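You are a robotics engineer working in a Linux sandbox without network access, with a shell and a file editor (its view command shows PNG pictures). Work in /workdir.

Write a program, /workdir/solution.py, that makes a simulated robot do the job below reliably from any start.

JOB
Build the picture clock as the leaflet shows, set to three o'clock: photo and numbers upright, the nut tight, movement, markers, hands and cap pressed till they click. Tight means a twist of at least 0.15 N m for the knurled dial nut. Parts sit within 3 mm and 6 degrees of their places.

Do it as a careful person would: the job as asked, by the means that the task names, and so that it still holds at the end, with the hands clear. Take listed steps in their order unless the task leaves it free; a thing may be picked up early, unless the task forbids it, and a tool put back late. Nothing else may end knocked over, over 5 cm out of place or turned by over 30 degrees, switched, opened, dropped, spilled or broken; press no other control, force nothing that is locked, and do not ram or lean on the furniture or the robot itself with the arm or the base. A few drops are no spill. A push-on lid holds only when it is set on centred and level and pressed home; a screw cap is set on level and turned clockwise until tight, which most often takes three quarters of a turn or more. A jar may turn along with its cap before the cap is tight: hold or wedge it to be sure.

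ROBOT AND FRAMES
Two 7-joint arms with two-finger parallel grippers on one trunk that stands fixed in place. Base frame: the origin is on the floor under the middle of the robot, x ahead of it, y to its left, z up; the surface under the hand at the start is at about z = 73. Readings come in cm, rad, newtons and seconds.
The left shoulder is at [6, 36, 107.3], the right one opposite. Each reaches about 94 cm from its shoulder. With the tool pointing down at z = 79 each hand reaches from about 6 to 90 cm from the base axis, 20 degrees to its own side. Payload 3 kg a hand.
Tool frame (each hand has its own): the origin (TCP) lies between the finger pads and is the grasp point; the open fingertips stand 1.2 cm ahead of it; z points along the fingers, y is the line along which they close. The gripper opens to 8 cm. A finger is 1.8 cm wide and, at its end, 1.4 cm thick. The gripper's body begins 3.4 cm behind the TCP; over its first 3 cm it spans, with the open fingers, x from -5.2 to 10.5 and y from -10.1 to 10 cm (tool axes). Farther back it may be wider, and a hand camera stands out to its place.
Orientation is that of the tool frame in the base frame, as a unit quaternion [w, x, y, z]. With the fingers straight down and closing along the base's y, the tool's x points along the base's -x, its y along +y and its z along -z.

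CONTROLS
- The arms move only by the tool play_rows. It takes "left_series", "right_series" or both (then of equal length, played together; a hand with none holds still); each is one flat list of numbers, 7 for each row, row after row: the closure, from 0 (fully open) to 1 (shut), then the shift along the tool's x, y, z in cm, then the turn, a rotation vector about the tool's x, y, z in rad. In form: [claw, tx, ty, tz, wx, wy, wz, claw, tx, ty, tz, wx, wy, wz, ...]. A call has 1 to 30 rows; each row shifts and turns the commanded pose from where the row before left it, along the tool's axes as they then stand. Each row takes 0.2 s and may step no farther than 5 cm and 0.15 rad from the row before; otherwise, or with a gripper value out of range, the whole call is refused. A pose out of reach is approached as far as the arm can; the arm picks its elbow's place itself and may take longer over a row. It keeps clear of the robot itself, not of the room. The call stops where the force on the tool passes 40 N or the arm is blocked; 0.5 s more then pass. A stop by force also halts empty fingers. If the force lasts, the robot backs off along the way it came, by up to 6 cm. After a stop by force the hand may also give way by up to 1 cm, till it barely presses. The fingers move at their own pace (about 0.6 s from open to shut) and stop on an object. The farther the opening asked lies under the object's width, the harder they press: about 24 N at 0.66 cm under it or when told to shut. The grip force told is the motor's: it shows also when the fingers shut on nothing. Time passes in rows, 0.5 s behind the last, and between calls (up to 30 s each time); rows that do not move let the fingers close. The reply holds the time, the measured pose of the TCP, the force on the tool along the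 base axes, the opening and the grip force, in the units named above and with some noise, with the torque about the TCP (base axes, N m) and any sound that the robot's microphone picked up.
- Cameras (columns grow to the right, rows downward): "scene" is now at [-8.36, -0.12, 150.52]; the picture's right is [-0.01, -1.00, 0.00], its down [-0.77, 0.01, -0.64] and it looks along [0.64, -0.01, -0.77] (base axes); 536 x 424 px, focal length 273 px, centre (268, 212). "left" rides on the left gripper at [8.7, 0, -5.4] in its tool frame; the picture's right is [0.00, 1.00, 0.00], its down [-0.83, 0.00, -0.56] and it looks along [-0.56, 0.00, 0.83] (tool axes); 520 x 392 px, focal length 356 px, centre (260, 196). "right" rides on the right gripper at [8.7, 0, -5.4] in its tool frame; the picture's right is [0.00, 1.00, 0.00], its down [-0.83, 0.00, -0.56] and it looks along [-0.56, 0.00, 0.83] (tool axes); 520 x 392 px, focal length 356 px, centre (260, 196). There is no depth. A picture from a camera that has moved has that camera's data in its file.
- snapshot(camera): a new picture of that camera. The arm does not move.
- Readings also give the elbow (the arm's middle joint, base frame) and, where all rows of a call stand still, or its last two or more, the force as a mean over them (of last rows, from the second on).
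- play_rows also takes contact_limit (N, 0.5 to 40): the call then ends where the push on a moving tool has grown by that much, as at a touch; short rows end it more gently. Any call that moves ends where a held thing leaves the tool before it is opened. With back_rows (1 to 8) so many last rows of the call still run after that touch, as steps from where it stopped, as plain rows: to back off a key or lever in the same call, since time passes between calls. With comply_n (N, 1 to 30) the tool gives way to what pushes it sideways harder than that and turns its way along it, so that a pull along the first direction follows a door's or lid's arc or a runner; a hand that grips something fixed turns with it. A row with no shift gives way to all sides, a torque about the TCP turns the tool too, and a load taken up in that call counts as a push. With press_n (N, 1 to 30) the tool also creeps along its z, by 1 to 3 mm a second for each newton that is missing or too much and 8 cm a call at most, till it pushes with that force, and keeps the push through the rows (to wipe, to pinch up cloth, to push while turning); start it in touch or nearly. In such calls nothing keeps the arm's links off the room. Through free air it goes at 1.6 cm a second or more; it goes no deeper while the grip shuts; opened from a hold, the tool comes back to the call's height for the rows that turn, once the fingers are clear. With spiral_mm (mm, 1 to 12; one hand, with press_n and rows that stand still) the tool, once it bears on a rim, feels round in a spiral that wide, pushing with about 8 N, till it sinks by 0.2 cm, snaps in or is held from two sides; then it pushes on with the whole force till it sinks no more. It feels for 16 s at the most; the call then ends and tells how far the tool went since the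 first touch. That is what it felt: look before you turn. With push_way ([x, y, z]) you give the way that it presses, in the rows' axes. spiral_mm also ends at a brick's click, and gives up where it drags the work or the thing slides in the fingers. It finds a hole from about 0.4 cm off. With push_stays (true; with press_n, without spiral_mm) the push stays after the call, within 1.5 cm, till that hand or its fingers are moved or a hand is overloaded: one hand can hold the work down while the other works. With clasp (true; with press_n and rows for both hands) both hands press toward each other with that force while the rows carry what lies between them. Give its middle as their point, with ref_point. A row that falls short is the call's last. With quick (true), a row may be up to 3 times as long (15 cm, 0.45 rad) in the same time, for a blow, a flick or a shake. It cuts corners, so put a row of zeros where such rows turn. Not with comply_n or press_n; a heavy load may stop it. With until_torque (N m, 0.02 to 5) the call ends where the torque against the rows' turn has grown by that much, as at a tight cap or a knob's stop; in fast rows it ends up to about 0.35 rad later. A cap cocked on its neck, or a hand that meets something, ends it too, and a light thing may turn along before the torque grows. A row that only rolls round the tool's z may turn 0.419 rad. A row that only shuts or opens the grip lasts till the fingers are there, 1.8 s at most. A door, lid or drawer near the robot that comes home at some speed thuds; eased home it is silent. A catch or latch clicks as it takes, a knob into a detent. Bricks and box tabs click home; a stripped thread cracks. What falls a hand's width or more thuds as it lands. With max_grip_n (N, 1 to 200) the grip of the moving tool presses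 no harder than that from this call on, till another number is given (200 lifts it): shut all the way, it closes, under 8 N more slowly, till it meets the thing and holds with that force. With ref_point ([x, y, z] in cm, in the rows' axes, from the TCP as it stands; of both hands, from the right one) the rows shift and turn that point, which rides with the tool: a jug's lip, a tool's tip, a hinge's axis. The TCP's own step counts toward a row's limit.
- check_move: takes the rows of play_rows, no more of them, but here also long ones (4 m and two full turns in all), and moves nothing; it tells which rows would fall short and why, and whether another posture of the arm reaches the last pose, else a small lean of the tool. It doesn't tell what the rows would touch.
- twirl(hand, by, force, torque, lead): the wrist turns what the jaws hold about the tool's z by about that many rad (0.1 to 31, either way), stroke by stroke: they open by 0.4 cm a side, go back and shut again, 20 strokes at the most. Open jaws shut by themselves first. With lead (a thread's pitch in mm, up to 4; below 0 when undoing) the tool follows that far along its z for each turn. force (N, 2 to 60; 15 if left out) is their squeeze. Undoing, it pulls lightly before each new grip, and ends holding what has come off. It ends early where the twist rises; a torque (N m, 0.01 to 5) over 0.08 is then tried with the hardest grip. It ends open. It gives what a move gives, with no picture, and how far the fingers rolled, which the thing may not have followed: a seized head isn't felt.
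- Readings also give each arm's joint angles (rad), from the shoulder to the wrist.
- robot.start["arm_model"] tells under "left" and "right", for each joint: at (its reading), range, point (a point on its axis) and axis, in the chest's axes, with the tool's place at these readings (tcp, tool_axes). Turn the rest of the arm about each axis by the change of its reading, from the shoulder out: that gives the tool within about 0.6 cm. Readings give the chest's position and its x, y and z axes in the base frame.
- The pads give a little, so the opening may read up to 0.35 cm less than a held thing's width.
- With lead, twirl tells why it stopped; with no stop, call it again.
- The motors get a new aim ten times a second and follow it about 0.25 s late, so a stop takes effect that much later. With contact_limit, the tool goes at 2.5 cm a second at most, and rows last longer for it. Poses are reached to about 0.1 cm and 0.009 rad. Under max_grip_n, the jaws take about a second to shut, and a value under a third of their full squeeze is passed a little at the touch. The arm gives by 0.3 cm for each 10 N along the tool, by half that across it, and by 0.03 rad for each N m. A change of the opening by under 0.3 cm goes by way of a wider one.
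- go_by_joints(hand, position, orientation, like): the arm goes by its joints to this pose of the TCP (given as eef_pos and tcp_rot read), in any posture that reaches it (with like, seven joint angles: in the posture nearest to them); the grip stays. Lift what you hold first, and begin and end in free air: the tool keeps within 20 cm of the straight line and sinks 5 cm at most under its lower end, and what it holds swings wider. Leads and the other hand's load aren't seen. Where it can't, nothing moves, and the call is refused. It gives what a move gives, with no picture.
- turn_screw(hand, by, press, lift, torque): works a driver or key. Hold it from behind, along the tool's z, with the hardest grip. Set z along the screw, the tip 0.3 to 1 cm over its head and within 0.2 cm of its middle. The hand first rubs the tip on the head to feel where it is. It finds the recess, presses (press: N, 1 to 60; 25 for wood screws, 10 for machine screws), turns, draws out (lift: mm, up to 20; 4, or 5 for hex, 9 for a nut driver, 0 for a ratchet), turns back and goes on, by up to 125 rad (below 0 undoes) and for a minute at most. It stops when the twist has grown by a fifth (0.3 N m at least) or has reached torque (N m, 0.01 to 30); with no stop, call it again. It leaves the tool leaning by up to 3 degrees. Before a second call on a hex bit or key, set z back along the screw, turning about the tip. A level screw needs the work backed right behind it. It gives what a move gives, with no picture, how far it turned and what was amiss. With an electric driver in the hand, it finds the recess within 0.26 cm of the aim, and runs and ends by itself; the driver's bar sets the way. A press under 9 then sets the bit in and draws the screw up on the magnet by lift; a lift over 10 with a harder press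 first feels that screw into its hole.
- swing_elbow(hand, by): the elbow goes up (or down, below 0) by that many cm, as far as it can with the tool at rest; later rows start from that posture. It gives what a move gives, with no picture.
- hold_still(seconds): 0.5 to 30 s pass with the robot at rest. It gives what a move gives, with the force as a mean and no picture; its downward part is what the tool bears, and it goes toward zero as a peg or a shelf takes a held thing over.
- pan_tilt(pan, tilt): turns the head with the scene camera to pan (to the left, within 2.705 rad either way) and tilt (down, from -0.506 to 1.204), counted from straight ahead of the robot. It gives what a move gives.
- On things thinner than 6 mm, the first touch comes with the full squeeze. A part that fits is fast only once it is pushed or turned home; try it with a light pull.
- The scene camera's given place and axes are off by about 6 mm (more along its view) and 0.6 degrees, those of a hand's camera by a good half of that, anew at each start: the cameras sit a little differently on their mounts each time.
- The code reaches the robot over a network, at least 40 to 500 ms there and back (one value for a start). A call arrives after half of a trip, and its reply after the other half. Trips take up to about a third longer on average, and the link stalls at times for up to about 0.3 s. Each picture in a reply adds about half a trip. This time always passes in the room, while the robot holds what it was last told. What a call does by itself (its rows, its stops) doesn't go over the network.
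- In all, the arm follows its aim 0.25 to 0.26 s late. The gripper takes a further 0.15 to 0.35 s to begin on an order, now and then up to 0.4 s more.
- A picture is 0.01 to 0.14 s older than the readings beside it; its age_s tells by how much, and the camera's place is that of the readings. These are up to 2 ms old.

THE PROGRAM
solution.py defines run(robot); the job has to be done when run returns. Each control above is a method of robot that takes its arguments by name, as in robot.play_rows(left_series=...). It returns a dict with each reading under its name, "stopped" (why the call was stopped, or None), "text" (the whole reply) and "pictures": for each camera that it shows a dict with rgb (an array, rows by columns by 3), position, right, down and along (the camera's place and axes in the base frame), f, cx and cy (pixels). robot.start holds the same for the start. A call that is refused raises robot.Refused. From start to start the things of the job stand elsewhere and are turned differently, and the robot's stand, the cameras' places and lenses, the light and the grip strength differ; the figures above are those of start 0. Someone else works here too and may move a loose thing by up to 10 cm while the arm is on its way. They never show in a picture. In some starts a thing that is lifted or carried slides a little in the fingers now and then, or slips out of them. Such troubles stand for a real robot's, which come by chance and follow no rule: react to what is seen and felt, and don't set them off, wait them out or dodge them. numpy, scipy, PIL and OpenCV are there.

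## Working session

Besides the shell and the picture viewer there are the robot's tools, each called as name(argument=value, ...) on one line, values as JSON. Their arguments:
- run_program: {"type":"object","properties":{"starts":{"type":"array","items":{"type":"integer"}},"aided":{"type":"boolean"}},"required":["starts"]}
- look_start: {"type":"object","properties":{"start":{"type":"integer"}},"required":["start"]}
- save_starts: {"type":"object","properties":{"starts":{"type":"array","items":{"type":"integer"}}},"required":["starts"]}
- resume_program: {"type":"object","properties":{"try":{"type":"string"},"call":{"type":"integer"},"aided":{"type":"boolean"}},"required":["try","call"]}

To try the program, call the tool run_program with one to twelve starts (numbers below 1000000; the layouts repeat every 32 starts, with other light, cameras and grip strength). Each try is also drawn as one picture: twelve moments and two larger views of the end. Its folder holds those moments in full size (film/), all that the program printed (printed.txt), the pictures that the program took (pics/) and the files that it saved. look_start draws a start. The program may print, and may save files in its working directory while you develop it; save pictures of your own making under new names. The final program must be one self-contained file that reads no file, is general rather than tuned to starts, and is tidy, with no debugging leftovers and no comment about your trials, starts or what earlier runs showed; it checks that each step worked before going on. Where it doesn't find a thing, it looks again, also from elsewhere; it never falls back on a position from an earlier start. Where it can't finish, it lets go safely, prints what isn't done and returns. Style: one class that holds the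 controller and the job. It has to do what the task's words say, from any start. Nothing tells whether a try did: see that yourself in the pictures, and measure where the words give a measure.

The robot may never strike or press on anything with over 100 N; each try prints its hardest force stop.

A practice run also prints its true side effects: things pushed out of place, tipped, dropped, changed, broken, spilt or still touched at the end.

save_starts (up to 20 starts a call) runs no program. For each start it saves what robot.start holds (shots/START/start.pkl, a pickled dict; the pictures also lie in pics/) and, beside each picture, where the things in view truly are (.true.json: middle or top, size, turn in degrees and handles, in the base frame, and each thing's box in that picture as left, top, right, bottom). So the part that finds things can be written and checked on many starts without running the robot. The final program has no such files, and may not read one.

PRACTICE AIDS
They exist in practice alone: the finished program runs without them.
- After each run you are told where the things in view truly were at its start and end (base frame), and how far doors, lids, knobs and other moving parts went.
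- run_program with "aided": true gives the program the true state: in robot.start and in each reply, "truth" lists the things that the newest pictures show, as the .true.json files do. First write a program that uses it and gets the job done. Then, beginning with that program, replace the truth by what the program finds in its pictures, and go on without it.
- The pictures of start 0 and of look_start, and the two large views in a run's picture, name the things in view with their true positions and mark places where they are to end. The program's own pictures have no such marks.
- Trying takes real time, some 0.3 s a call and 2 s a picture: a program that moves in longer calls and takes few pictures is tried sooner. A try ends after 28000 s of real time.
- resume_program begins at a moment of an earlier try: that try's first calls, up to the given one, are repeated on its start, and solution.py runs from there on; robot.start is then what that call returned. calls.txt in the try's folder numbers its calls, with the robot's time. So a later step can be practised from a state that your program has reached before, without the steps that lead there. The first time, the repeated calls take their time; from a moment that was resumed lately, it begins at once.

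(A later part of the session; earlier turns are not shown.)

```bash
cd /workdir; sed -n 1,490p solution.py
```

```text
"""Builds the picture clock as its leaflet shows it, set to three o'clock.

Every part is a small solid model. Parts are found, and followed in the fingers, by laying
the model's edges on the pictures of the hand cameras. Lengths are in cm, angles in rad.
"""
import re
from itertools import combinations, cycle, product
from types import SimpleNamespace as Bag

import cv2
import numpy as np
from scipy import ndimage
from scipy.spatial.transform import Rotation

TABLE = 73.0
UP = np.array([0.0, 0.0, 1.0])
QUARTER = np.pi / 2


# ---------------------------------------------------------------- poses (4 x 4 matrices)

def rigid(at=(0, 0, 0), turn=(0, 0, 0)):
    pose = np.eye(4)
    pose[:3, :3] = cv2.Rodrigues(np.array(turn, float))[0]
    pose[:3, 3] = at
    return pose


def yawed(at, yaw):
    return rigid(at, (0, 0, yaw))


def inverse(pose):
    return np.linalg.inv(pose)


def carry(pose, points):
    return np.asarray(points) @ pose[:3, :3].T + pose[:3, 3]


def lowest(points, pose):
    return carry(pose, points)[:, 2].min()


def nudged(pose, step):
    """The pose shifted by step[:3] and turned about its own origin by step[3:], in outer axes."""
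    out = rigid(turn=step[3:]) @ pose
    out[:3, 3] = pose[:3, 3] + step[:3]
    return out


def shifted(pose, shift):
    return rigid(shift) @ pose


def turn_between(first, second):
    return Rotation.from_matrix(second[:3, :3] @ first[:3, :3].T).as_rotvec()


def angle_between(first, second):
    return float(np.linalg.norm(turn_between(first, second)))


def gap(first, second):
    """Level distance between two poses."""
    return float(np.hypot(*(first[:2, 3] - second[:2, 3])))


def heading(pose):
    return float(np.arctan2(pose[1, 0], pose[0, 0]))


def lean(pose):
    return float(np.arccos(np.clip(pose[2, 2], -1, 1)))


def wrap(angle, period=2 * np.pi):
    return (angle + period / 2) % period - period / 2


def unit(vectors):
    return vectors / np.maximum(np.linalg.norm(vectors, axis=-1, keepdims=True), 1e-9)


def best_pair(scored):
    """Of the pairs (score, thing), the one with the highest score."""
    return max(scored, key=lambda pair: pair[0])


def best_of(scored):
    return best_pair(scored)[1]


def tool_pose(at, yaw, pitch=0.0):
    """Fingers down. At yaw 0 they close along y; pitch swings them away from the camera's side."""
    return yawed(at, yaw) @ rigid(turn=(0, np.pi - pitch, 0))


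# ---------------------------------------------------------------- solid models

def ring(radius, x=0.0, y=0.0, count=24):
    angle = (np.arange(count) + 0.5) * 2 * np.pi / count
    return np.c_[x + radius * np.cos(angle), y + radius * np.sin(angle)]


def oblong(x0, x1, y0, y1):
    return np.array([(x0, y0), (x1, y0), (x1, y1), (x0, y1)], float)


def square(half, x=0.0, y=0.0):
    return oblong(x - half, x + half, y - half, y + half)


def solid(outline, levels, paint):
    """A convex body: the outline (anticlockwise), scaled at each (scale, height) of levels."""
    rings = np.array([np.c_[np.multiply(outline, s), np.full(len(outline), z)] for s, z in levels])
    ahead = np.roll(rings, -1, axis=1)
    sides = unit(np.cross(ahead[:-1] - rings[:-1], rings[1:] - rings[:-1]))
    lid = np.broadcast_to(UP, rings[:1].shape)
    faces = np.concatenate([-lid, sides, lid])
    edges = [(rings, ahead, faces[:-1], faces[1:], True),
             (rings[:-1], rings[1:], np.roll(sides, 1, axis=1), sides, len(outline) < 12)]
    normals = np.vstack([-UP, sides.reshape(-1, 3), UP])
    anchors = np.vstack([rings[0, 0], rings[:-1].reshape(-1, 3), rings[-1, 0]])
    return Bag(edges=edges, paint=paint, corners=rings.reshape(-1, 3),
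               planes=(normals, (normals * anchors).sum(1)))


def prism(outline, low, high, paint):
    return solid(outline, [(1, low), (1, high)], paint)


def lathe(levels, paint):
    return solid(ring(1.0), levels, paint)


def mark(outline, height, facing=1):
    """A line on a level face: the rim of a hole, or print."""
    points = np.c_[outline, np.full(len(outline), height)]
    normal = np.broadcast_to(UP * facing, points.shape)
    return Bag(edges=[(points, np.roll(points, -1, axis=0), normal, normal, True)], paint=None, corners=None)


def shape(spacing, *pieces, probe=0.11):
    """Pieces joined into a model that holds points along all of its edges."""
    rows = []
    for piece in pieces:
        for *arrays, sharp in piece.edges:
            for start, end, one, other in zip(*(np.reshape(a, (-1, 3)) for a in arrays)):
                length = np.linalg.norm(end - start)
                count = max(1, round(length / spacing))
                for share in (np.arange(count) + 0.5) / count:
                    rows.append((start + share * (end - start), (end - start) / length, one, other,
                                 length / count, sharp, PAINTS.index(piece.paint)))
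    points, along, one, other, length, sharp, paint = (np.array(column) for column in zip(*rows))
    bodies = [piece for piece in pieces if piece.corners is not None]
    corners = np.vstack([body.corners for body in bodies])
    return Bag(points=points, along=along, one=one, other=other, length=length, sharp=sharp, paint=paint,
               bodies=bodies, corners=corners, middle=(corners.min(0) + corners.max(0)) / 2,
               extent=np.linalg.norm(np.ptp(corners, axis=0)) / 2, probe=probe)


def clock_hand(hole, blade):
    return shape(0.3, prism(ring(0.9), 0, 0.8, "dark"), prism(np.array(blade), 0, 0.15, "dark"),
                 mark(ring(hole, count=12), 0.8), mark(ring(hole, count=12), 0, -1))


PAINTS = ("no wood", "brass", "dark", "blue", None)
SHOWS_AS = np.float32([(1, 0, 1, 1), (0, 1, 0, 0), (0, 0, 1, 0), (0, 0, 0, 1)])  # dark and blue are no wood either
TILE_HOLES = {9: (-7.8, 0), 6: (0, -7.8), 3: (7.8, 0), 12: (0, 7.8)}
STUD_HOLES = [(4.5, 7.8), (7.8, 4.5), (7.8, -4.5), (4.5, -7.8), (-4.5, -7.8), (-7.8, -4.5), (-7.8, 4.5), (-4.5, 7.8)]
RACK_SQUARE_HOLES = [(-8.1, 5.6), (2.7, 0), (8.1, 0), (-2.7, -5.6)]
RACK_ROUND_HOLES = [h for h in product((-8.1, -2.7, 2.7, 8.1), (-5.6, 0, 5.6)) if h not in RACK_SQUARE_HOLES]
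POCKET = [(-2.53, -3.63), (2.53, -3.63), (2.53, -2.1), (4.6, -2.1), (4.6, 0.7), (2.53, 0.7), (2.53, 2.23),
          (-2.53, 2.23), (-2.53, 0.7), (-4.6, 0.7), (-4.6, -2.1), (-2.53, -2.1)]
CASE_TOP, PHOTO_TOP, CASE_FLOOR, RACK_TOP, RECESS, PIN = 3.6, 2.7, 2.1, 1.6, 5.63, 0.8

SHAPES = {
    "case": shape(0.6, prism(square(10), 0, CASE_FLOOR, None),
                  *[prism(bar, CASE_FLOOR, CASE_TOP, None) for bar in (
                      oblong(-10, 10, RECESS, 10), oblong(-10, 10, -10, -RECESS),
                      oblong(RECESS, 10, -10, 10), oblong(-10, -RECESS, -10, 10))]),
    "case face": shape(0.5, prism(square(10), 0, CASE_TOP, None), mark(square(RECESS), CASE_TOP),
                       *[mark(square(0.62, *h), CASE_TOP) for h in TILE_HOLES.values()],
                       *[mark(ring(0.41, *h, count=10), CASE_TOP) for h in STUD_HOLES]),
    "pocket": shape(0.4, prism(square(0.01), 0, 0.01, None), mark(np.array(POCKET), CASE_FLOOR)),
    "rack": shape(0.5, prism(oblong(-10.6, 10.6, -8.2, 8.2), 0, RACK_TOP, None),
                  *[mark(square(0.62, *h), RACK_TOP) for h in RACK_SQUARE_HOLES],
                  *[mark(ring(0.42, *h, count=10), RACK_TOP) for h in RACK_ROUND_HOLES]),
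    "movement": shape(0.35, prism(oblong(-2.5, 2.5, -3.6, 2.2), 0, 1.6, "no wood"),
                      mark(oblong(-1.83, 1.83, -3.05, -1.8), 1.6), prism(ring(0.6, count=16), 1.6, 4.0, None),
                      prism(ring(0.4, count=12), 4.0, 4.9, None), prism(ring(0.2, count=12), 4.9, 6.3, None),
                      probe=0.45),
    "photo": shape(0.5, prism(square(5.6), 0, 0.4, "no wood"), prism(ring(1.68), 0.4, 1.4, None),
                   mark(ring(0.66, count=12), 1.4), probe=0.6),
    "nut": shape(0.3, lathe([(1.2, 0), (1.3, 0.12), (1.3, 0.68), (1.2, 0.8)], "brass"),
                 mark(ring(0.63, count=16), 0.8), mark(ring(0.63, count=16), 0, -1)),
    "tile": shape(0.25, prism(square(1.27), PIN, 1.67, "dark"), prism(square(0.58), 0, PIN, "dark")),
    "stud": shape(0.2, lathe([(0.78, 0.78), (0.78, 1.52), (0.66, 1.67)], "brass"),
                  solid(ring(1.0, count=12), [(0.33, 0), (0.4, 0.08), (0.4, 0.78)], "brass")),
    "hour": clock_hand(0.44, [(0.8, -0.28), (2.65, -0.58), (4.2, -0.08), (4.2, 0.08), (2.65, 0.58), (0.8, 0.28)]),
    "minute": clock_hand(0.24, [(0.28, 0.8), (0.4, 3.8), (0.08, 6.2), (-0.08, 6.2), (-0.4, 3.8), (-0.28, 0.8)]),
    "cap": shape(0.2, lathe([(0.81, 0), (0.81, 0.8), (0.46, 1.1)], "brass"), mark(ring(0.24, count=8), 0, -1)),
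    "candle": shape(0.4, prism(ring(1.1), 0, 8.0, "no wood"), prism(square(0.04), 8.0, 8.8, None), probe=0.3),
    "leaflet": shape(5.0, prism(oblong(0, 0.3, -21, 21), 0, 29.7, None)),
    "hanger": shape(0.5, prism(oblong(-1.5, 1.5, 10, 12.7), 0, 0.6, None)),
}


def turns(count, period=2 * np.pi):
    return np.arange(count) * period / count


def traits(paint, widths, hub, rests, falls=(), roam=0.5, twins=(0,)):
    """How to know a part: the paint and half widths of its blob, the middle of its thickest piece, the
    (tilt, spins, yaws) that it usually rests in and those that only a fall leaves it in, how far the
    blob may lie from that middle, and turns that look alike."""
    return Bag(paint=paint, widths=widths, hub=np.array(hub, float), rests=rests, falls=list(falls), roam=roam,
               twins=twins)


def either_face(yaws):
    return [(0, [0], yaws), (np.pi, [0], yaws)]


KINDS = {
    "movement": traits("dark", (1.0, 4), (0, -0.7, 0.8), [(0, [0], turns(12, np.pi))],
                       [(QUARTER, turns(2, np.pi), turns(18)), (2.03, (0, -QUARTER), turns(24)),
                        (2.2, [QUARTER], turns(24))], 3.0, turns(4)),
    "photo": traits("blue", (1.0, 7), (0, 0, 0.4), [(0, [0], turns(12, QUARTER))], roam=5.0),
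    "nut": traits("brass", (0.3, 1.9), (0, 0, 0.4), [(0, [0], [0]), (QUARTER, [0], turns(6, np.pi))]),
    "tile": traits("dark", (0.5, 2.3), (0, 0, 1.25),
                   either_face(turns(6, QUARTER)) + [(0.85, [0], turns(16)), (QUARTER, [0], turns(16))], roam=1.0),
    "stud": traits("brass", (0.3, 1.5), (0, 0, 1.25),
                   either_face([0]) + [(1.1, [0], turns(12)), (QUARTER, [0], turns(12))]),
    "hour": traits("dark", (0.5, 1.5), (0, 0, 0.4), [(0, [0], turns(24))],
                   [(np.pi, [0], turns(24)), (QUARTER, (1.45, -1.45), turns(24))], 0.9),
    "minute": traits("dark", (0.5, 1.5), (0, 0, 0.4), [(0, [0], turns(36))],
                     [(np.pi, [0], turns(36)), (QUARTER, (-0.13, 3.27), turns(36))], 0.9),
    "cap": traits("brass", (0.3, 1.5), (0, 0, 0.5), either_face([0]) + [(QUARTER, [0], turns(8))]),
    "candle": traits("no wood", (0.5, 1.5), (0, 0, 4), [(0, [0], [0])]),
}
SIX = [(0.3, 0.62), (0.05, 0.72), (-0.22, 0.56), (-0.34, 0.12), (-0.26, -0.28), (0, -0.44), (0.26, -0.32),
       (0.35, -0.04), (0.24, 0.2), (0, 0.27), (-0.3, 0.08)]
NUMERALS = {
    6: [SIX],
    9: [[(-x, 0.28 - y) for x, y in SIX]],
    3: [[(-0.32, 0.52), (0, 0.72), (0.3, 0.55), (0.26, 0.26), (-0.05, 0.15), (0.28, 0.04), (0.34, -0.22), (0, -0.44),
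         (-0.34, -0.24)]],
    12: [[(-0.78, 0.5), (-0.46, 0.72), (-0.46, -0.44)], [(-0.78, -0.44), (-0.16, -0.44)],
         [(0.18, 0.5), (0.48, 0.72), (0.78, 0.52), (0.68, 0.2), (0.18, -0.3), (0.18, -0.44), (0.8, -0.44)]],
}
ROUND = ("nut", "stud", "cap", "candle")
MARKERS = ("tile", "stud")
LARGE = ("movement", "photo")
SPINNING = ("movement", "photo", "hour", "minute")  # pinched by a round piece
LOOK_ALIKES = {"tile": "tile", "stud": "cap", "cap": "stud", "hour": "minute", "minute": "hour"}
LEAFLET_LEAN = 0.32


# ---------------------------------------------------------------- pictures

MOUNT = rigid((8.64, 0, -5.37)) @ rigid(turn=(0, -0.597, 0)) @ rigid(turn=(0, 0, QUARTER))
FLAT, FREE = (1.0, 1.0, 0, 0, 0, 0.3), (1.0, 1.0, 0.5, 0.3, 0.3, 0.3)


def finger_outlines(width):
    """For each finger, corners that span its pad and its shank, in the tool's frame."""
    pad = list(product((-0.9, 0.9), (0, 1.4), (-0.7, 1.2)))
    shank = list(product((-1.05, 1.05), (0.7, 1.5), (-0.7,))) + list(product((-1.1, 1.1), (1.4, 2.8), (-2.6,)))
    return [(np.array(part) + (0, width / 2, 0)) * (1, side, 1) for side in (1, -1) for part in (pad, shank)]


def ramp(values, low, high):
    return np.clip((values - low) / (high - low), 0, 1)


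def hues(rgb):
    """Red over green and green over blue, as logarithms."""
    return np.log(np.float32(rgb) + 8) @ np.float32([[1, 0], [-1, 1], [0, -1]])


def wood_hue(pictures):
    """The colour that most of a camera's pictures of the table show."""
    seen = np.vstack([hues(cv2.blur(picture["rgb"], (5, 5))[:280:6, ::6]).reshape(-1, 2) for picture in pictures])
    warm = seen[(seen.sum(1) > np.percentile(seen.sum(1), 45)) & (seen.sum(1) < np.percentile(seen.sum(1), 95))]
    return np.median(warm, 0)


def paint_map(smooth, wood):
    """How much each pixel looks like each of the PAINTS."""
    red, green = np.moveaxis(hues(smooth) - wood, 2, 0)
    timber = ramp(cv2.GaussianBlur(2.2 * red - green, (0, 0), 1.0), -0.1, -0.06)
    small = cv2.resize(smooth[..., 0], None, fx=0.25, fy=0.25, interpolation=cv2.INTER_AREA)
    around = cv2.morphologyEx(cv2.medianBlur(np.uint8(small), 11), cv2.MORPH_CLOSE, np.ones((27, 27), np.uint8))
    if timber.mean() > 0.15:
        around = np.minimum(around, np.percentile(smooth[..., 0][timber > 0.5], 80))
    shade = np.log((cv2.resize(np.float32(around), smooth.shape[1::-1]) + 8) / (smooth[..., 0] + 8))
    blue = ramp(-red, 0.28, 0.4) * ramp(-green, 0.1, 0.25)
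    brass = ramp(green - 1.2 * red, 0.07, 0.25) * ramp(red, -0.2, -0.1)
    dark = ramp(shade, 0.2, 0.65) * ramp(-red - green, 0.05, 0.25) * (1 - blue)
    return np.uint8(255 * np.dstack([1 - timber * (1 - dark), brass, dark, blue]))


def make_view(picture, hand, width, camera):
    """A hand camera's picture with its edge and colour maps. camera: the error of its mount, its colour of wood."""
    axes = Rotation.from_matrix(np.array([picture[k] for k in ("right", "down", "along")]).T)
    told, rgb = rigid(picture["position"], axes.as_rotvec()), np.ascontiguousarray(picture["rgb"])
    smooth = cv2.GaussianBlur(np.float32(rgb), (0, 0), 0.8)
    mixed = smooth @ np.float32([[0.33, 0.8, 0.4], [0.45, -0.8, 0.6], [0.22, 0, -1.0]])
    level = cv2.GaussianBlur(mixed[..., 0], (0, 0), 2.0)[..., None] + 25
    dx, dy = (np.int16(cv2.Sobel(mixed, -1, k, 1 - k, scale=1250) / level) for k in (1, 0))
    view = Bag(hand=hand, width=width, wood=camera.wood, rgb=rgb, told=told, tool=picture["tool"], f=picture["f"],
               dx=dx, dy=dy, centre=np.array([picture["cx"], picture["cy"]]) - 0.5,
               paint=paint_map(smooth, camera.wood))
    aim_view(view, camera.fault)
    return view


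def aim_view(view, fault):
    """Sets the camera's true pose and marks the pixels that the fingers leave free."""
    view.pose = view.told @ fault
    view.eye = view.pose[:3, 3]
    free = np.zeros(view.rgb.shape[:2], np.uint8)
    free[2:-2, 2:-2] = 1
    for corners in finger_outlines(view.width):
        fill_hull(free, project(view, carry(view.tool, corners)), 0)
    view.free = cv2.erode(free, np.ones((5, 5), np.uint8))


def fill_hull(image, pixels, value):
    cv2.fillConvexPoly(image, cv2.convexHull(np.int32(np.round(np.multiply(pixels, 16)))), value, shift=4)


def project(view, points, pose=None):
    pose = view.pose if pose is None else pose
    local = (points - pose[:3, 3]) @ pose[:3, :3]
    return local[..., :2] / np.maximum(local[..., 2:], 0.5) * view.f + view.centre


def sample(image, pixels):
    """The image's values at these pixels (any leading shape), zero outside."""
    flat = np.float32(pixels).reshape(-1, pixels.shape[-2], 2)
    values = cv2.remap(image, flat, None, cv2.INTER_LINEAR)
    return np.float32(values.reshape(pixels.shape[:-1] + image.shape[2:]))


def magnification(view, point):
    """Pixels for one cm at that point."""
    return view.f / max((point - view.eye) @ view.pose[:3, 2], 1.0)


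def hidden(points, eye, things):
    """Which of the points the things, given as (shape, pose), hide from the eye."""
    out = np.zeros(len(points), bool)
    for model, pose in things:
        back = inverse(pose)
        start = carry(back, points)
        ray = unit(carry(back, eye) - start)
        if np.linalg.norm(np.cross(model.middle - start, ray), axis=1).min() > model.extent:
            continue
        for normals, offsets in (body.planes for body in model.bodies):
            slope = ray @ normals.T
            way = (offsets - 0.01 - start @ normals.T) / np.where(np.abs(slope) < 1e-9, 1e-9, slope)
            leaves = np.where(slope > -1e-9, way, np.inf).min(1)
            out |= leaves > np.maximum(np.where(slope <= -1e-9, way, -np.inf).max(1), 0) + 0.01
    return out


def visible(view, points, blockers=()):
    seen = sample(view.free, project(view, points)) > 0
    if seen.any():
        seen[seen] = ~hidden(points[seen], view.eye, blockers)
    return seen


def trace(view, model, pose, blockers=()):
    """The model's edge points that the view shows, with their pixels and outward normals."""
    sight = unit(carry(inverse(pose), view.eye) - model.points)
    one, other = (sight * model.one).sum(1), (sight * model.other).sum(1)
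    rim = (one > 0) != (other > 0)
    keep = np.flatnonzero(rim | model.sharp & (np.minimum(one, other) > 0.12))
    itself = [(model, pose)] if len(model.bodies) > 1 else []
    if len(keep):
        keep = keep[visible(view, carry(pose, model.points[keep]), itself + list(blockers))]
    world = carry(pose, model.points[keep])
    pixels = project(view, world)
    tangent = (project(view, world + 0.01 * model.along[keep] @ pose[:3, :3].T) - pixels) * 100
    outward = project(view, world + 0.01 * (model.one + model.other)[keep] @ pose[:3, :3].T) - pixels
    normal = unit(tangent[:, ::-1] * (1, -1))
    normal *= np.where((normal * outward).sum(1) < 0, -1, 1)[:, None]
    return Bag(view=view, points=model.points[keep], pixels=pixels, normal=normal, rim=rim[keep],
               paint=model.paint[keep], length=model.length[keep] * np.linalg.norm(tangent, axis=1),
               scale=magnification(view, carry(pose, model.middle)))


def traces(views, model, pose, blockers=()):
    return [edges for edges in (trace(view, model, pose, blockers) for view in views) if len(edges.points) > 3]


def edge_strength(view, pixels, normal):
    """How sharply the colour changes across the normal."""
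    change = sample(view.dx, pixels) * normal[..., :1] + sample(view.dy, pixels) * normal[..., 1:]
    return np.sqrt(np.einsum("...i,...i", change, change)) / 1e4


def match(edges, reach):
    """Looks reach cm along each normal for the picture's edge; adds its pixel and a weight."""
    edges.reach = max(1.5, round(2 * reach * edges.scale) / 2)
    steps = np.arange(-edges.reach - 0.5, edges.reach + 0.6, 0.5)
    pixels = edges.pixels[:, None] + edges.normal[:, None] * steps[:, None]
    strength = edge_strength(edges.view, pixels, edges.normal[:, None])
    peak = (strength[:, 1:-1] >= strength[:, :-2]) & (strength[:, 1:-1] > strength[:, 2:])
    merit = peak * np.sqrt(strength[:, 1:-1]) * np.exp(-0.5 * (steps[1:-1] / edges.reach) ** 2)
    best, row = merit.argmax(1) + 1, np.arange(len(pixels))
    before, top, after = (strength[row, best + k] for k in (-1, 0, 1))
    edges.offset = steps[best] + 0.25 * np.clip((before - after) / np.minimum(before - 2 * top + after, -1e-6), -1, 1)
    edges.found = edges.pixels + edges.normal * edges.offset[:, None]
    edges.clear = peak.any(1) * np.clip(top / 0.045, 0, 1)
    edges.length = edges.length * np.where(edges.rim | (edges.paint != PAINTS.index("brass")), 1.0, 0.3)
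    edges.weight = edges.clear ** 2 * np.clip(edges.length / 4, 0, 1)
    return edges


def misfit(edges, pose, camera=None):
    return ((project(edges.view, carry(pose, edges.points), camera) - edges.found) * edges.normal).sum(1)


def descend(errors, matched, start, spread):
    """Robust least squares on errors(x) in pixels; spread is how far each x is expected from zero."""
    weight = np.concatenate([edges.weight for edges in matched])
    tolerance = np.concatenate([np.full(len(edges.weight), edges.reach / 3) for edges in matched])
    x, free = start.copy(), np.flatnonzero(spread)
    now = errors(x)
    slope = np.array([(errors(x + 1e-4 * np.eye(len(x))[k]) - now) / 1e-4 for k in free]).T
    step = np.zeros(len(free))
    for _ in range(5):
        trust = weight / (1 + ((now + slope @ step) / tolerance) ** 2)
        step = -np.linalg.solve(slope.T * trust @ slope + np.diag(spread[free] ** -2.0),
                                slope.T * trust @ now + x[free] / spread[free] ** 2)
    x[free] += step
    return x


def refine(views, model, pose, spread=FLAT, reaches=(0.3, 0.2, 0.1, 0.05), blockers=(), frame=None):
    """Moves the pose, in the axes of frame or else the base's, till the model's edges lie on those of the views."""
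    frame = yawed(carry(pose, model.middle), 0) if frame is None else frame
    local, x = inverse(frame) @ pose, np.zeros(6)

    def moved(y):
        return frame @ rigid(y[:3], y[3:]) @ local

    for reach in reaches:
        matched = [match(edges, reach) for edges in traces(views, model, moved(x), blockers)]
        if matched:
            x = descend(lambda y: np.concatenate([misfit(edges, moved(y)) for edges in matched]),
                        matched, x, np.array(spread, float))
    return moved(x)


def agreement(views, model, pose, blockers=(), doubt=20.0):
    """The share of the model's visible edges that the views bear out; doubt pixels more count against it."""
    good, total = 0.0, doubt
    for edges in traces(views, model, pose, blockers):
        match(edges, 0.08)
        good += edges.length @ (edges.clear * np.exp(-(edges.offset / max(0.9, 0.05 * edges.scale)) ** 2))
        total += edges.length.sum()
    return good / total


def contrast(views, model, pose, shifts=((0, 0, 0),), blockers=()):
    """For each shift of the pose, how much more of the model's paint lies inside its outline than outside."""
    good, total = np.zeros(len(shifts)), 20.0
    middle = carry(pose, model.middle)
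    for edges in traces(views, model, pose, blockers):
        world = carry(pose, edges.points)
        backed = hidden(world, 2 * world - edges.view.eye, [(model, pose)] * (len(model.bodies) > 1))
        rim = np.flatnonzero(edges.rim & ~backed & (edges.paint < PAINTS.index(None)))
        if len(rim):
            moves = project(edges.view, middle + shifts) - project(edges.view, middle)
            across = edges.normal[rim] * max(1.3, model.probe * edges.scale)
            inside, outside = (sample(edges.view.paint, edges.pixels[rim] + side * across + moves[:, None])
                               for side in (-1, 1))
            change = np.einsum("ijk,jk->ij", inside - outside, SHOWS_AS[edges.paint[rim]]) / 255
            good += np.clip(change, -1, 1) @ edges.length[rim]
            total += edges.length[rim].sum()
    return good / total


# ---------------------------------------------------------------- the table, mapped from above
```

```bash
cd /workdir; sed -n 490,942p solution.py
```

```text
# ---------------------------------------------------------------- the table, mapped from above

CELL, CORNER, CELLS = 0.2, np.array([20.0, -80.0]), (420, 740)
PLACES = np.float32(CORNER + CELL * np.moveaxis(np.indices(CELLS), 0, -1))


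def map_pixels(points):
    """Column and row of base points on the map."""
    return ((np.asarray(points)[..., :2] - CORNER) / CELL)[..., ::-1]


def map_cells(points):
    column, row = np.moveaxis(np.int32(map_pixels(points) + 0.5), -1, 0)
    return np.clip(row, 0, CELLS[0] - 1), np.clip(column, 0, CELLS[1] - 1)


def peak(values):
    """The place of the map's highest value."""
    return CORNER + CELL * np.array(np.unravel_index(values.argmax(), CELLS))


def away_from(place):
    """Each cell's distance from the place."""
    return np.linalg.norm(PLACES - np.float32(place[:2]), axis=-1)


def blurred(image, width):
    return cv2.GaussianBlur(np.float32(image), (0, 0), width / CELL)


def disc(radius):
    steps = CELL * np.arange(-round(radius / CELL), round(radius / CELL) + 1)
    return np.uint8(np.hypot(steps, steps[:, None]) < radius + CELL / 2)


def distance_to(mask):
    return CELL * cv2.distanceTransform(np.uint8(~mask), cv2.DIST_L2, cv2.DIST_MASK_PRECISE)


def from_above(view, image, height):
    """The image as it falls on a level plane that high over the table."""
    plane = np.array([[0, CELL, CORNER[0]], [CELL, 0, CORNER[1]], [0, 0, TABLE + height]])
    plane[:, 2] -= view.eye
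    lens = np.array([[view.f, 0, view.centre[0]], [0, view.f, view.centre[1]], [0, 0, 1]])
    return cv2.warpPerspective(image, lens @ view.pose[:3, :3].T @ plane, CELLS[::-1],
                               flags=cv2.INTER_LINEAR | cv2.WARP_INVERSE_MAP)


def votes(views, images, height, blockers=()):
    """The mean of the views' images on a level plane, and how many views see each cell."""
    total, count = 0, np.zeros(CELLS, np.uint16)
    for view, image in zip(views, images):
        seen = from_above(view, view.free, height)
        for corners in (carry(pose, body.corners) for model, pose in blockers for body in model.bodies):
            above = np.maximum(corners[:, 2:] - TABLE - height, 0)
            if above.any():
                throw = above / np.maximum(view.eye[2] - corners[:, 2:], 1)
                fill_hull(seen, map_pixels(corners + (corners - view.eye) * throw), 0)
        laid = from_above(view, image, height)
        total = total + np.uint16(cv2.bitwise_and(laid, laid, mask=seen)).reshape(CELLS + (-1,))
        count += seen
    return np.float32(total) / np.float32(255 * np.maximum(count, 1))[..., None], count


def relief(things):
    """The height over the table of the things, given as (shape, pose), for each cell."""
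    heights = np.zeros(CELLS, np.float32)
    bodies = [carry(pose, body.corners) for model, pose in things for body in model.bodies]
    for corners in sorted(bodies, key=lambda corners: corners[:, 2].max()):
        fill_hull(heights, map_pixels(corners), corners[:, 2].max() - TABLE)
    return heights


def find_board(views, holes, height, period):
    """The pose of the case or the rack, from the pattern of its holes."""
    greys = [np.log(np.float32(cv2.blur(view.rgb[..., 1], (3, 3))) + 10) for view in views]
    spots = [np.uint8(255 * ramp(cv2.morphologyEx(g, cv2.MORPH_BLACKHAT, np.ones((21, 21))), 0.1, 0.6)) for g in greys]
    mean, count = votes(views, spots, height)
    mean = mean[..., 0] * (count > 1)
    spot = np.clip(blurred(mean, 0.35) - blurred(mean, 1.0), -0.05, 0.1)
    tries = []
    for yaw in np.arange(0, period, 0.035):
        offsets = np.int32(np.round(carry(yawed((0, 0, 0), yaw), np.c_[holes, np.zeros(len(holes))])[:, :2] / CELL))
        total = sum(np.roll(spot, -offset, (0, 1)) for offset in offsets)
        tries.append((total.max(), yawed((*peak(total), TABLE), yaw)))
    return best_of(tries)


def calibrate(views, boards, cameras, reaches):
    """Fits the boards, given as (shape, pose), and the errors of both cameras' mounts to all views at once."""
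    spread = np.array([0.3, 0.3, 0.3, 0.01, 0.01, 0.01] * len(cameras) + list(FLAT) * len(boards))
    mounts = [np.r_[camera.fault[:3, 3], turn_between(np.eye(4), camera.fault)] for camera in cameras.values()]
    x = np.concatenate(mounts + [np.zeros(6 * len(boards))])

    def unpack(y):
        steps = y.reshape(-1, 6)
        return ({hand: rigid(step[:3], step[3:]) for hand, step in zip(cameras, steps)},
                [(model, nudged(pose, step)) for (model, pose), step in zip(boards, steps[len(cameras):])])

    def errors(y):
        faults, placed = unpack(y)
        return np.concatenate([misfit(edges, placed[k][1], edges.view.told @ faults[edges.view.hand])
                               for k, edges in matched])

    for reach in reaches:
        placed = unpack(x)[1]
        matched = [(k, match(edges, reach)) for k, (model, pose) in enumerate(placed)
                   for edges in traces(views, model, pose, placed[:k] + placed[k + 1:])]
        x = descend(errors, [edges for _, edges in matched], x, spread)
        for hand, fault in unpack(x)[0].items():
            cameras[hand].fault = fault
        for view in views:
            aim_view(view, cameras[view.hand].fault)
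    return [pose for _, pose in unpack(x)[1]]


def upright_case(views, pose):
    """Of the case's four quarter turns, the one whose pocket lies where the views show it."""
    turns = [pose @ yawed((0, 0, 0), k * QUARTER) for k in range(4)]
    return max(turns, key=lambda turn: agreement(views, SHAPES["pocket"], turn, [(SHAPES["case"], turn)]))


def follow_case(views, guesses, blockers, enough):
    """The pose, near one of the guesses (pose, play), that the views bear out well enough for the case, or None."""
    face = SHAPES["case face"]
    poses = [refine(views, face, pose, (play, play, 0, 0, 0, play / 10), (1.5 * play, play, 0.2, 0.1, 0.05), blockers)
             for pose, play in guesses]
    scores = [agreement(views, face, pose, blockers, 200) for pose in poses]
    return poses[np.argmax(scores)] if max(scores) > enough else None


def stamp_fits(signal, patches, yaws, allowed):
    """For each yaw, (score, pose) where the patches, given as (outline, weight), fit the map's signal best."""
    for yaw in yaws:
        stamp = np.zeros((271, 271), np.float32)
        for outline, weight in patches:
            fill_hull(stamp, 135 + (outline @ yawed((0, 0, 0), -yaw)[:2, :2])[:, ::-1] / CELL, weight)
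        fit = np.where(allowed, cv2.filter2D(np.float32(signal), -1, stamp, borderType=cv2.BORDER_CONSTANT), -np.inf)
        yield fit.max(), yawed((*peak(fit), TABLE), yaw)


def seek_case(views, last, blockers):
    """The case after it has been pushed away: a square of its size without wood, with wood around it."""
    shares, count = votes(views, [view.paint for view in views], CASE_TOP - 0.5)
    fits = stamp_fits((shares[..., 0] - 0.5) * (count > 0), [(square(12.5), -1), (square(10.3), 1)],
                      heading(last) + np.linspace(-0.3, 0.3, 7), away_from(last[:2, 3]) < 13)
    guesses = [(shifted(pose, (x, y, 0)), 0.7) for _, pose in fits for x, y in ring(0.9, count=4)]
    return follow_case(views, guesses + [(last, 0.3)], blockers, 0.33)


def leaning(behind_foot):
    """The height of a leaflet that far behind its foot."""
    return np.float32((behind_foot > 0) * np.minimum(1 + behind_foot / np.tan(LEAFLET_LEAN), 28))


def find_leaflet(views, boards):
    """The pose of the clock's leaflet, which leans back behind the case."""
    shares, count = votes(views, [view.paint for view in views], 0.1, boards)
    fits = stamp_fits((shares[..., 0] - 0.65) * (count > 0), [(oblong(-3, 8, -24, 24), -1), (oblong(0, 8, -21, 21), 1)],
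                      np.linspace(-0.2, 0.2, 41), (PLACES[..., 0] > 70) & (np.abs(PLACES[..., 1] + 10) < 35))
    return best_of(fits) @ rigid(turn=(0, LEAFLET_LEAN, 0))


def find_walls(views, boards, leaflet):
    """Heights of the walls, the clock's leaflet and other wide things; a low kerb marks the table's front edge."""
    shares, count = votes(views, [view.paint for view in views], 0.1, boards)
    bare = ((shares[..., 0] < 0.4) & (count > 0))[:, np.abs(PLACES[0, :, 1] + 18) < 24].mean(1) > 0.15
    kerb = np.float32(0.01 * (PLACES[..., 0] < PLACES[bare, 0, 0].min(initial=30) + 1.5))
    behind, along = np.moveaxis((PLACES - leaflet[:2, 3]) @ unit(leaflet[:2, :2].T).T, 2, 0)
    covered = (blurred(shares[..., 0], 0.3) > 0.55) & (relief(boards) == 0) & ((behind < -6) | (along > 30))
    cores, total = ndimage.label(distance_to(~covered) > 3.0)
    wide = (ndimage.sum_labels(cores > 0, cores, range(total + 1)) * CELL ** 2 > 45)[cores] & (PLACES[..., 1] > 30)
    others = cv2.morphologyEx(np.uint8(covered & (distance_to(wide) < 4.5)), cv2.MORPH_OPEN, np.ones((7, 7))) > 0
    back_wall = np.float32(45 * (PLACES[..., 0] > 101.5))
    return np.max([leaning(behind * (np.abs(along) < 21.1)), find_side_wall(views, boards), back_wall, kerb,
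                   leaning(PLACES[..., 0] - np.maximum.accumulate(np.where(others, 0, PLACES[..., 0])))], 0)


def find_side_wall(views, boards):
    """The heights of the wall on the right, which begins where the wood's grain ends, and of its window sill."""
    grey, count = votes(views, [np.ascontiguousarray(view.rgb[..., 1]) for view in views], 0, boards)
    grey = cv2.blur(np.log(grey[..., 0] + 0.03), (7, 1))
    grain = np.abs(cv2.blur(grey, (1, 3)) - cv2.blur(grey, (1, 9))) * (count > 0)
    x, y = PLACES[:, 0, 0], PLACES[0, :, 1]
    grain = np.median(grain[(x > 36) & (x < 80)], 0)
    edge = y[(y < -45) & (grain < 0.4 * np.median(grain[np.abs(y + 42) < 6]))].max(initial=y[0]) + 1.5
    return np.float32(np.maximum(45 * (y < edge), 23 * (y < edge + 11) * (x[:, None] < 46)))


def unlike_wood(view):
    """How much each pixel differs from bare wood: in colour, and in colour or brightness."""
    grey = cv2.blur(view.rgb[..., 0], (3, 3))
    around = cv2.resize(cv2.medianBlur(np.ascontiguousarray(grey[2::4, 2::4]), 31), grey.shape[::-1])
    odd = np.uint8(255 * ramp(np.abs(np.log((grey + 8.0) / (around + 8.0))), 0.15, 0.3))
    return np.dstack([view.paint[..., 0], np.maximum(view.paint[..., 0], odd)])


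def find_columns(views, boards):
    """Heights of the columns through which few views show wood: by its colour, and by its brightness too."""
    images = [unlike_wood(view) for view in views]
    heights, column = np.zeros(CELLS + (2,), np.float32), np.ones(CELLS + (2,), bool)
    least = np.where(votes(views, images, 0.2, boards)[1] > 5, 0.35, 0.7)[..., None]
    for height in np.arange(0.2, 13, 1.0):
        shares, count = votes(views, images, height, boards)
        shares[count == 0] = height > 1
        column &= shares > least
        heights[column & (shares > 0.7)] = height + 1.0
    return heights


def find_obstacles(views, boards, parts, walls):
    """Heights of all that has no model. Shiny things show by brightness alone, like shadows, and count if wide."""
    columns, taken = find_columns(views, boards), relief(map(solid_of, parts))
    plain, shiny = columns[..., 0], 3.8 * (columns[..., 1] > 3)
    known = (distance_to((walls > 0) | (relief(boards[:1]) > 0)) < 3.0) | (relief(boards) > 0)
    known |= (distance_to(taken > 0) < np.where(plain < 7, 1.2, 0.6)) | (distance_to(taken > 7) < 1.6)
    plain, shiny = (cv2.morphologyEx(np.float32(layer * ~known), cv2.MORPH_OPEN, disc(radius))
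                    for layer, radius in ((plain, 0.6), (shiny, 1.2)))
    return np.max([plain, shiny, walls], 0)


def blind_spots(views, screens, walls):
    """Places on the table that too few of the views show."""
    unseen = ((votes(views, [view.free for view in views], 0.8, screens)[1] < 2) & (relief(screens) == 0)
              & (distance_to(walls > 0) > 1) & (distance_to(walls > 40) > 8)
              & (np.abs(PLACES - (64, -11)) < (32, 61)).all(-1))
    places = []
    while len(places) < 4 and unseen.any():
        places.append(peak(blurred(unseen, 3.0) * unseen))
        unseen &= away_from(places[-1]) > 12
    return places


# ---------------------------------------------------------------- loose parts

def solid_of(part):
    return SHAPES[part.kind], part.pose


def hub_of(part):
    return carry(part.pose, KINDS[part.kind].hub)


def resting(kind, tilt, spin, yaw, place, floor):
    """The pose of a part that lies on the floor with its hub over the place."""
    pose = rigid(turn=(0, 0, yaw)) @ rigid(turn=(0, tilt, 0)) @ rigid(turn=(0, 0, spin))
    pose[:2, 3] = place[:2] - carry(pose, KINDS[kind].hub)[:2]
    pose[2, 3] = floor - lowest(SHAPES[kind].corners, pose)
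    return pose


def grounded(kind, pose):
    """The pose, lifted out of the surface that a fit has let the part sink into."""
    depths = TABLE + np.array([0, RACK_TOP, CASE_FLOOR, PHOTO_TOP, CASE_TOP]) - lowest(SHAPES[kind].corners, pose)
    return shifted(pose, max(0, depths[0], *depths[depths < 0.25]) * UP)


def find_blobs(views, floors, blockers):
    """For each paint, the cells that it covers on floors of the given heights."""
    best = np.zeros(CELLS + (4,), np.float32)
    for floor in np.unique(floors):
        near = (distance_to(floors == floor) < 0.6)[..., None]
        for height in (0.4, 1.25):
            best = np.maximum(best, near * votes(views, [view.paint for view in views], floor + height, blockers)[0])
    return {paint: ndimage.binary_fill_holes(blurred(best[..., PAINTS.index(paint)], 0.15) > 0.35)
            for paint in ("blue", "dark", "brass")}


def best_views(views, point, blockers, most):
    """The views that show this point largest."""
    probes = point + np.c_[ring(0.8, count=4), np.zeros(4)]
    shown = [view for view in views if visible(view, probes, blockers).sum() > 1]
    return sorted(shown, key=lambda view: -magnification(view, point))[:most]


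def merit(views, kind, pose, blockers=()):
    model = SHAPES[kind]
    return (agreement(views, model, pose, blockers) + contrast(views, model, pose, blockers=blockers)[0]) / 2


def guesses(views, kinds, spot, leans):
    """For each part and way of lying that could give the blob: (contrast, kind, pose)."""
    for kind in kinds:
        known = KINDS[kind]
        if known.paint == spot.paint and known.widths[0] < spot.width < known.widths[1]:
            steps = np.linspace(-known.roam, known.roam, min(17, 2 + int(10 * known.roam)))
            shifts = np.array(list(product(steps, steps, [0])))
            propped = [(tilt, known.rests[0][2], turns(8)) for tilt in (0.15, 0.35, 0.6)]
            rests = known.rests + (known.falls + propped) * leans
            ways = list(product(rests, {spot.floor, TABLE} if leans else [spot.floor]))
            if spot.in_socket and kind in MARKERS:
                ways.append((rests[0], spot.floor - PIN))
            for (tilt, spins, yaws), level in ways:
                poses = [resting(kind, tilt, spin, yaw, spot.place, level) for spin in spins for yaw in yaws]
                scores = np.array([contrast(views, SHAPES[kind], pose, shifts) for pose in poses])
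                turn, shift = np.unravel_index(scores.argmax(), scores.shape)
                yield scores.max(), kind, shifted(poses[turn], shifts[shift])


def polish(views, kind, pose, spread, blockers):
    """The best fit near the pose. A large part is also tried shifted, and in the turns that look alike."""
    model, known = SHAPES[kind], KINDS[kind]

    def fitted(start):
        fit = refine(views, model, start, spread, blockers=blockers)
        if kind not in LARGE:
            return 0, fit
        fits = [refine(views, model, shifted(fit, (x, y, 0)), spread, blockers=blockers)
                for x, y in [(0, 0), *ring(0.7, count=5)]]
        return best_pair((agreement(views, model, fit, blockers), fit) for fit in fits)

    pose = fitted(pose)[1]
    twins = [pose @ rigid(known.hub) @ yawed((0, 0, 0), turn) @ rigid(-known.hub) for turn in known.twins]
    return best_of(map(fitted, twins)) if kind in LARGE else pose


def new_part(kind, pose, likeness, width, clicked=False):
    return Bag(kind=kind, pose=pose, merit=likeness, width=width, clicked=clicked, number=None, inspected=False,
               layings=0)


def doubtful(part):
    return bool(part.merit < 0.45)


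def lies_alike(part, other):
    """Whether two fits are the same thing lying in the same way. The nut's two faces can't be told apart by sight."""
    along = part.pose[:3, 2] @ other.pose[:3, 2]
    return (part.kind == other.kind and abs(hub_of(part)[2] - hub_of(other)[2]) < 0.3
            and (abs(along) if part.kind == "nut" else along) > 0.96
            and (part.kind not in LARGE or angle_between(part.pose, other.pose) < 0.3))


def identify(views, kinds, spot, blockers, leaners=()):
    """The part that explains a blob best, or None. If none does well, the leaners are tried fallen or propped up."""
    views, parts = best_views(views, np.r_[spot.place, spot.floor + 1.0], blockers, 6), []
    for tried, leans in ((kinds, False), (leaners, True)):
        if all(part.merit < 0.62 for part in parts):
            for score, kind, pose in sorted(guesses(views[:3], tried, spot, leans), key=lambda guess: -guess[0])[:5]:
                if score > 0.2:
                    if leans:
                        pose = grounded(kind, polish(views, kind, pose, FREE, blockers))
                    pose = polish(views, kind, pose, FLAT, blockers)
                    doubt = 0.2 * (spot.in_socket and kind not in MARKERS) + 0.1 * leans
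                    parts.append(new_part(kind, pose, merit(views, kind, pose, blockers) - doubt, spot.width))
    return max(parts, key=lambda part: part.merit, default=None)


def spot_at(place, paint, width, floors, sockets):
    return Bag(place=place[:2], paint=paint, width=width, floor=TABLE + floors[map_cells(place)],
               in_socket=np.linalg.norm(sockets - place[:2], axis=1).min() < 0.9)


def sunken(part, floors):
    """Whether much of the part would lie inside what it is to rest on."""
    points = carry(part.pose, SHAPES[part.kind].points)
    return np.mean(points[:, 2] < TABLE + floors[map_cells(points)] - PIN - 0.3) > 0.3


def find_parts(views, kinds, leaners, floors, blockers, sockets, wanted, known):
    """The loose parts of these kinds that show in the wanted cells, other than the known things; and poor fits."""
    parts, riddles = [], []
    for paint, blob in find_blobs(views, floors, blockers).items():
        untried = wanted
        while any(KINDS[kind].paint == paint for kind in kinds):
            taken = distance_to(relief(known + [solid_of(part) for part in parts]) > 0) < 0.3
            depth = blurred(distance_to(taken | ~blob), 0.2) * untried
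            spot = spot_at(peak(depth), paint, float(depth.max()), floors, sockets)
            if spot.width < (0.3 if paint == "brass" else 0.5):
                break
            untried = untried & (away_from(spot.place) > 1.5 * spot.width)
            empty_socket = spot.in_socket and paint == "dark" and spot.width < 0.8
            part = None if empty_socket else identify(views, kinds, spot, blockers, leaners)
            if part and not taken[map_cells(hub_of(part))] and not sunken(part, floors):
                read_face(views, part, blockers)
                enough = 0.5 if paint == "dark" and spot.floor > TABLE + RACK_TOP + 0.1 else 0.36
                (parts if part.merit > enough else riddles).append(part)
    return parts, riddles


def apart(places, most):
    """The first few of the places that one look can't take in together."""
    kept = []
    for place in places:
        if len(kept) < most and all(np.linalg.norm(place[:2] - other[:2]) > 9 for other in kept):
            kept.append(place)
    return kept


def find_candles(views, boards, walls):
    """The candles that stand among the parts, found by their upper halves; the lower ones take the wood's colour."""
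    layers = [votes(views, [view.paint for view in views], height, boards) for height in (5, 6, 7, 8)]
    upper = np.mean([shares[..., 0] * (count > 1) for shares, count in layers], 0)
    slim = (blurred(upper, 0.5) - blurred(upper, 2.0)) * (walls == 0)
    for _ in range(8):
        pose = yawed((*peak(slim), TABLE), 0)
        slim[away_from(pose[:2, 3]) < 3.5] = 0
        shown = best_views(views, pose[:3, 3] + 6 * UP, boards, 6)
        pose = refine(shown, SHAPES["candle"], pose, (1, 1, 0, 0, 0, 0), (0.7, 0.4, 0.2, 0.1), boards)
        likeness = merit(shown, "candle", pose, boards)
        if likeness > 0.45:
            yield new_part("candle", pose, likeness, 1.1)


def track(views, part, blockers):
    """The pose, near the part's last one, that the views bear out best."""
    model = SHAPES[part.kind]
    shifts = np.array(list(product(np.linspace(-0.6, 0.6, 9), np.linspace(-0.6, 0.6, 9), [0])))
    scores = contrast(views, model, part.pose, shifts, blockers) - 0.1 * np.linalg.norm(shifts, axis=1)
    spread = FLAT[:5] + (0,) if part.kind in ROUND and abs(part.pose[2, 2]) > 0.95 else FLAT
    poses = [refine(views, model, shifted(part.pose, shift), spread, blockers=blockers)
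             for shift in (0, shifts[scores.argmax()])]
    fits = [(merit(views, part.kind, pose, blockers), pose) for pose in poses]
    for spread, doubt in ((FLAT, 0.01), (FREE, 0.06)) * (part.kind in LARGE):
        pose = polish(views, part.kind, best_of(fits), spread, blockers)
        fits.append((merit(views, part.kind, pose, blockers) - doubt, pose))
    return best_of(fits)


def face_print(views, pose, half, height, blockers=()):
    """What the views show on a square of the part's upper face, its +y at the top; None if they don't show it."""
    steps = np.linspace(-half, half, 33)
    points = carry(pose, np.dstack([*np.meshgrid(steps, -steps), np.full((33, 33), height)]))
    patches = [sample(view.rgb, project(view, points)) for view in best_views(views, points[16, 16], blockers, 4)
               if unit(view.eye - points[16, 16]) @ pose[:3, 2] > 0.45
               and visible(view, points[::8, ::8].reshape(-1, 3), blockers).all()]
    return np.median(patches[:3], 0) if patches else None


def numeral(number):
    """The look of a tile's underlined number, with a margin for shifts."""
    image = np.zeros((39 * 4, 39 * 4), np.uint8)
    for stroke in NUMERALS[number] + [[(-0.52, -0.85), (0.52, -0.85)]]:
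        cv2.polylines(image, [np.int32(np.multiply(stroke, (58, -58)) + 78)], False, 255, 13, cv2.LINE_AA)
    return cv2.GaussianBlur(np.float32(cv2.resize(image, (39, 39), interpolation=cv2.INTER_AREA)), (0, 0), 0.9)


def read_face(views, part, blockers):
    """Reads a tile's number or the photo (number 0) and turns the part's pose so that the print is upright in it."""
    if part.kind not in ("tile", "photo"):
        return
    patch = face_print(views, part.pose, *((1.1, 1.7) if part.kind == "tile" else (4.4, 0.4)), blockers)
    if patch is None:
        return
    faces = [np.rot90(patch[..., 0], -turn).copy() for turn in range(4)]
    if part.kind == "tile":
        readings = [(cv2.matchTemplate(numeral(number), face, cv2.TM_CCOEFF_NORMED).max() - 0.7, number, turn)
                    for number in NUMERALS for turn, face in enumerate(faces)]
    else:
        readings = [(np.log(face[:10].mean() / face[-10:].mean()) - 0.15, 0, turn) for turn, face in enumerate(faces)]
    score, number, turn = max(readings)
    if score > 0:
        part.number, part.pose = number, part.pose @ yawed((0, 0, 0), turn * QUARTER)
```

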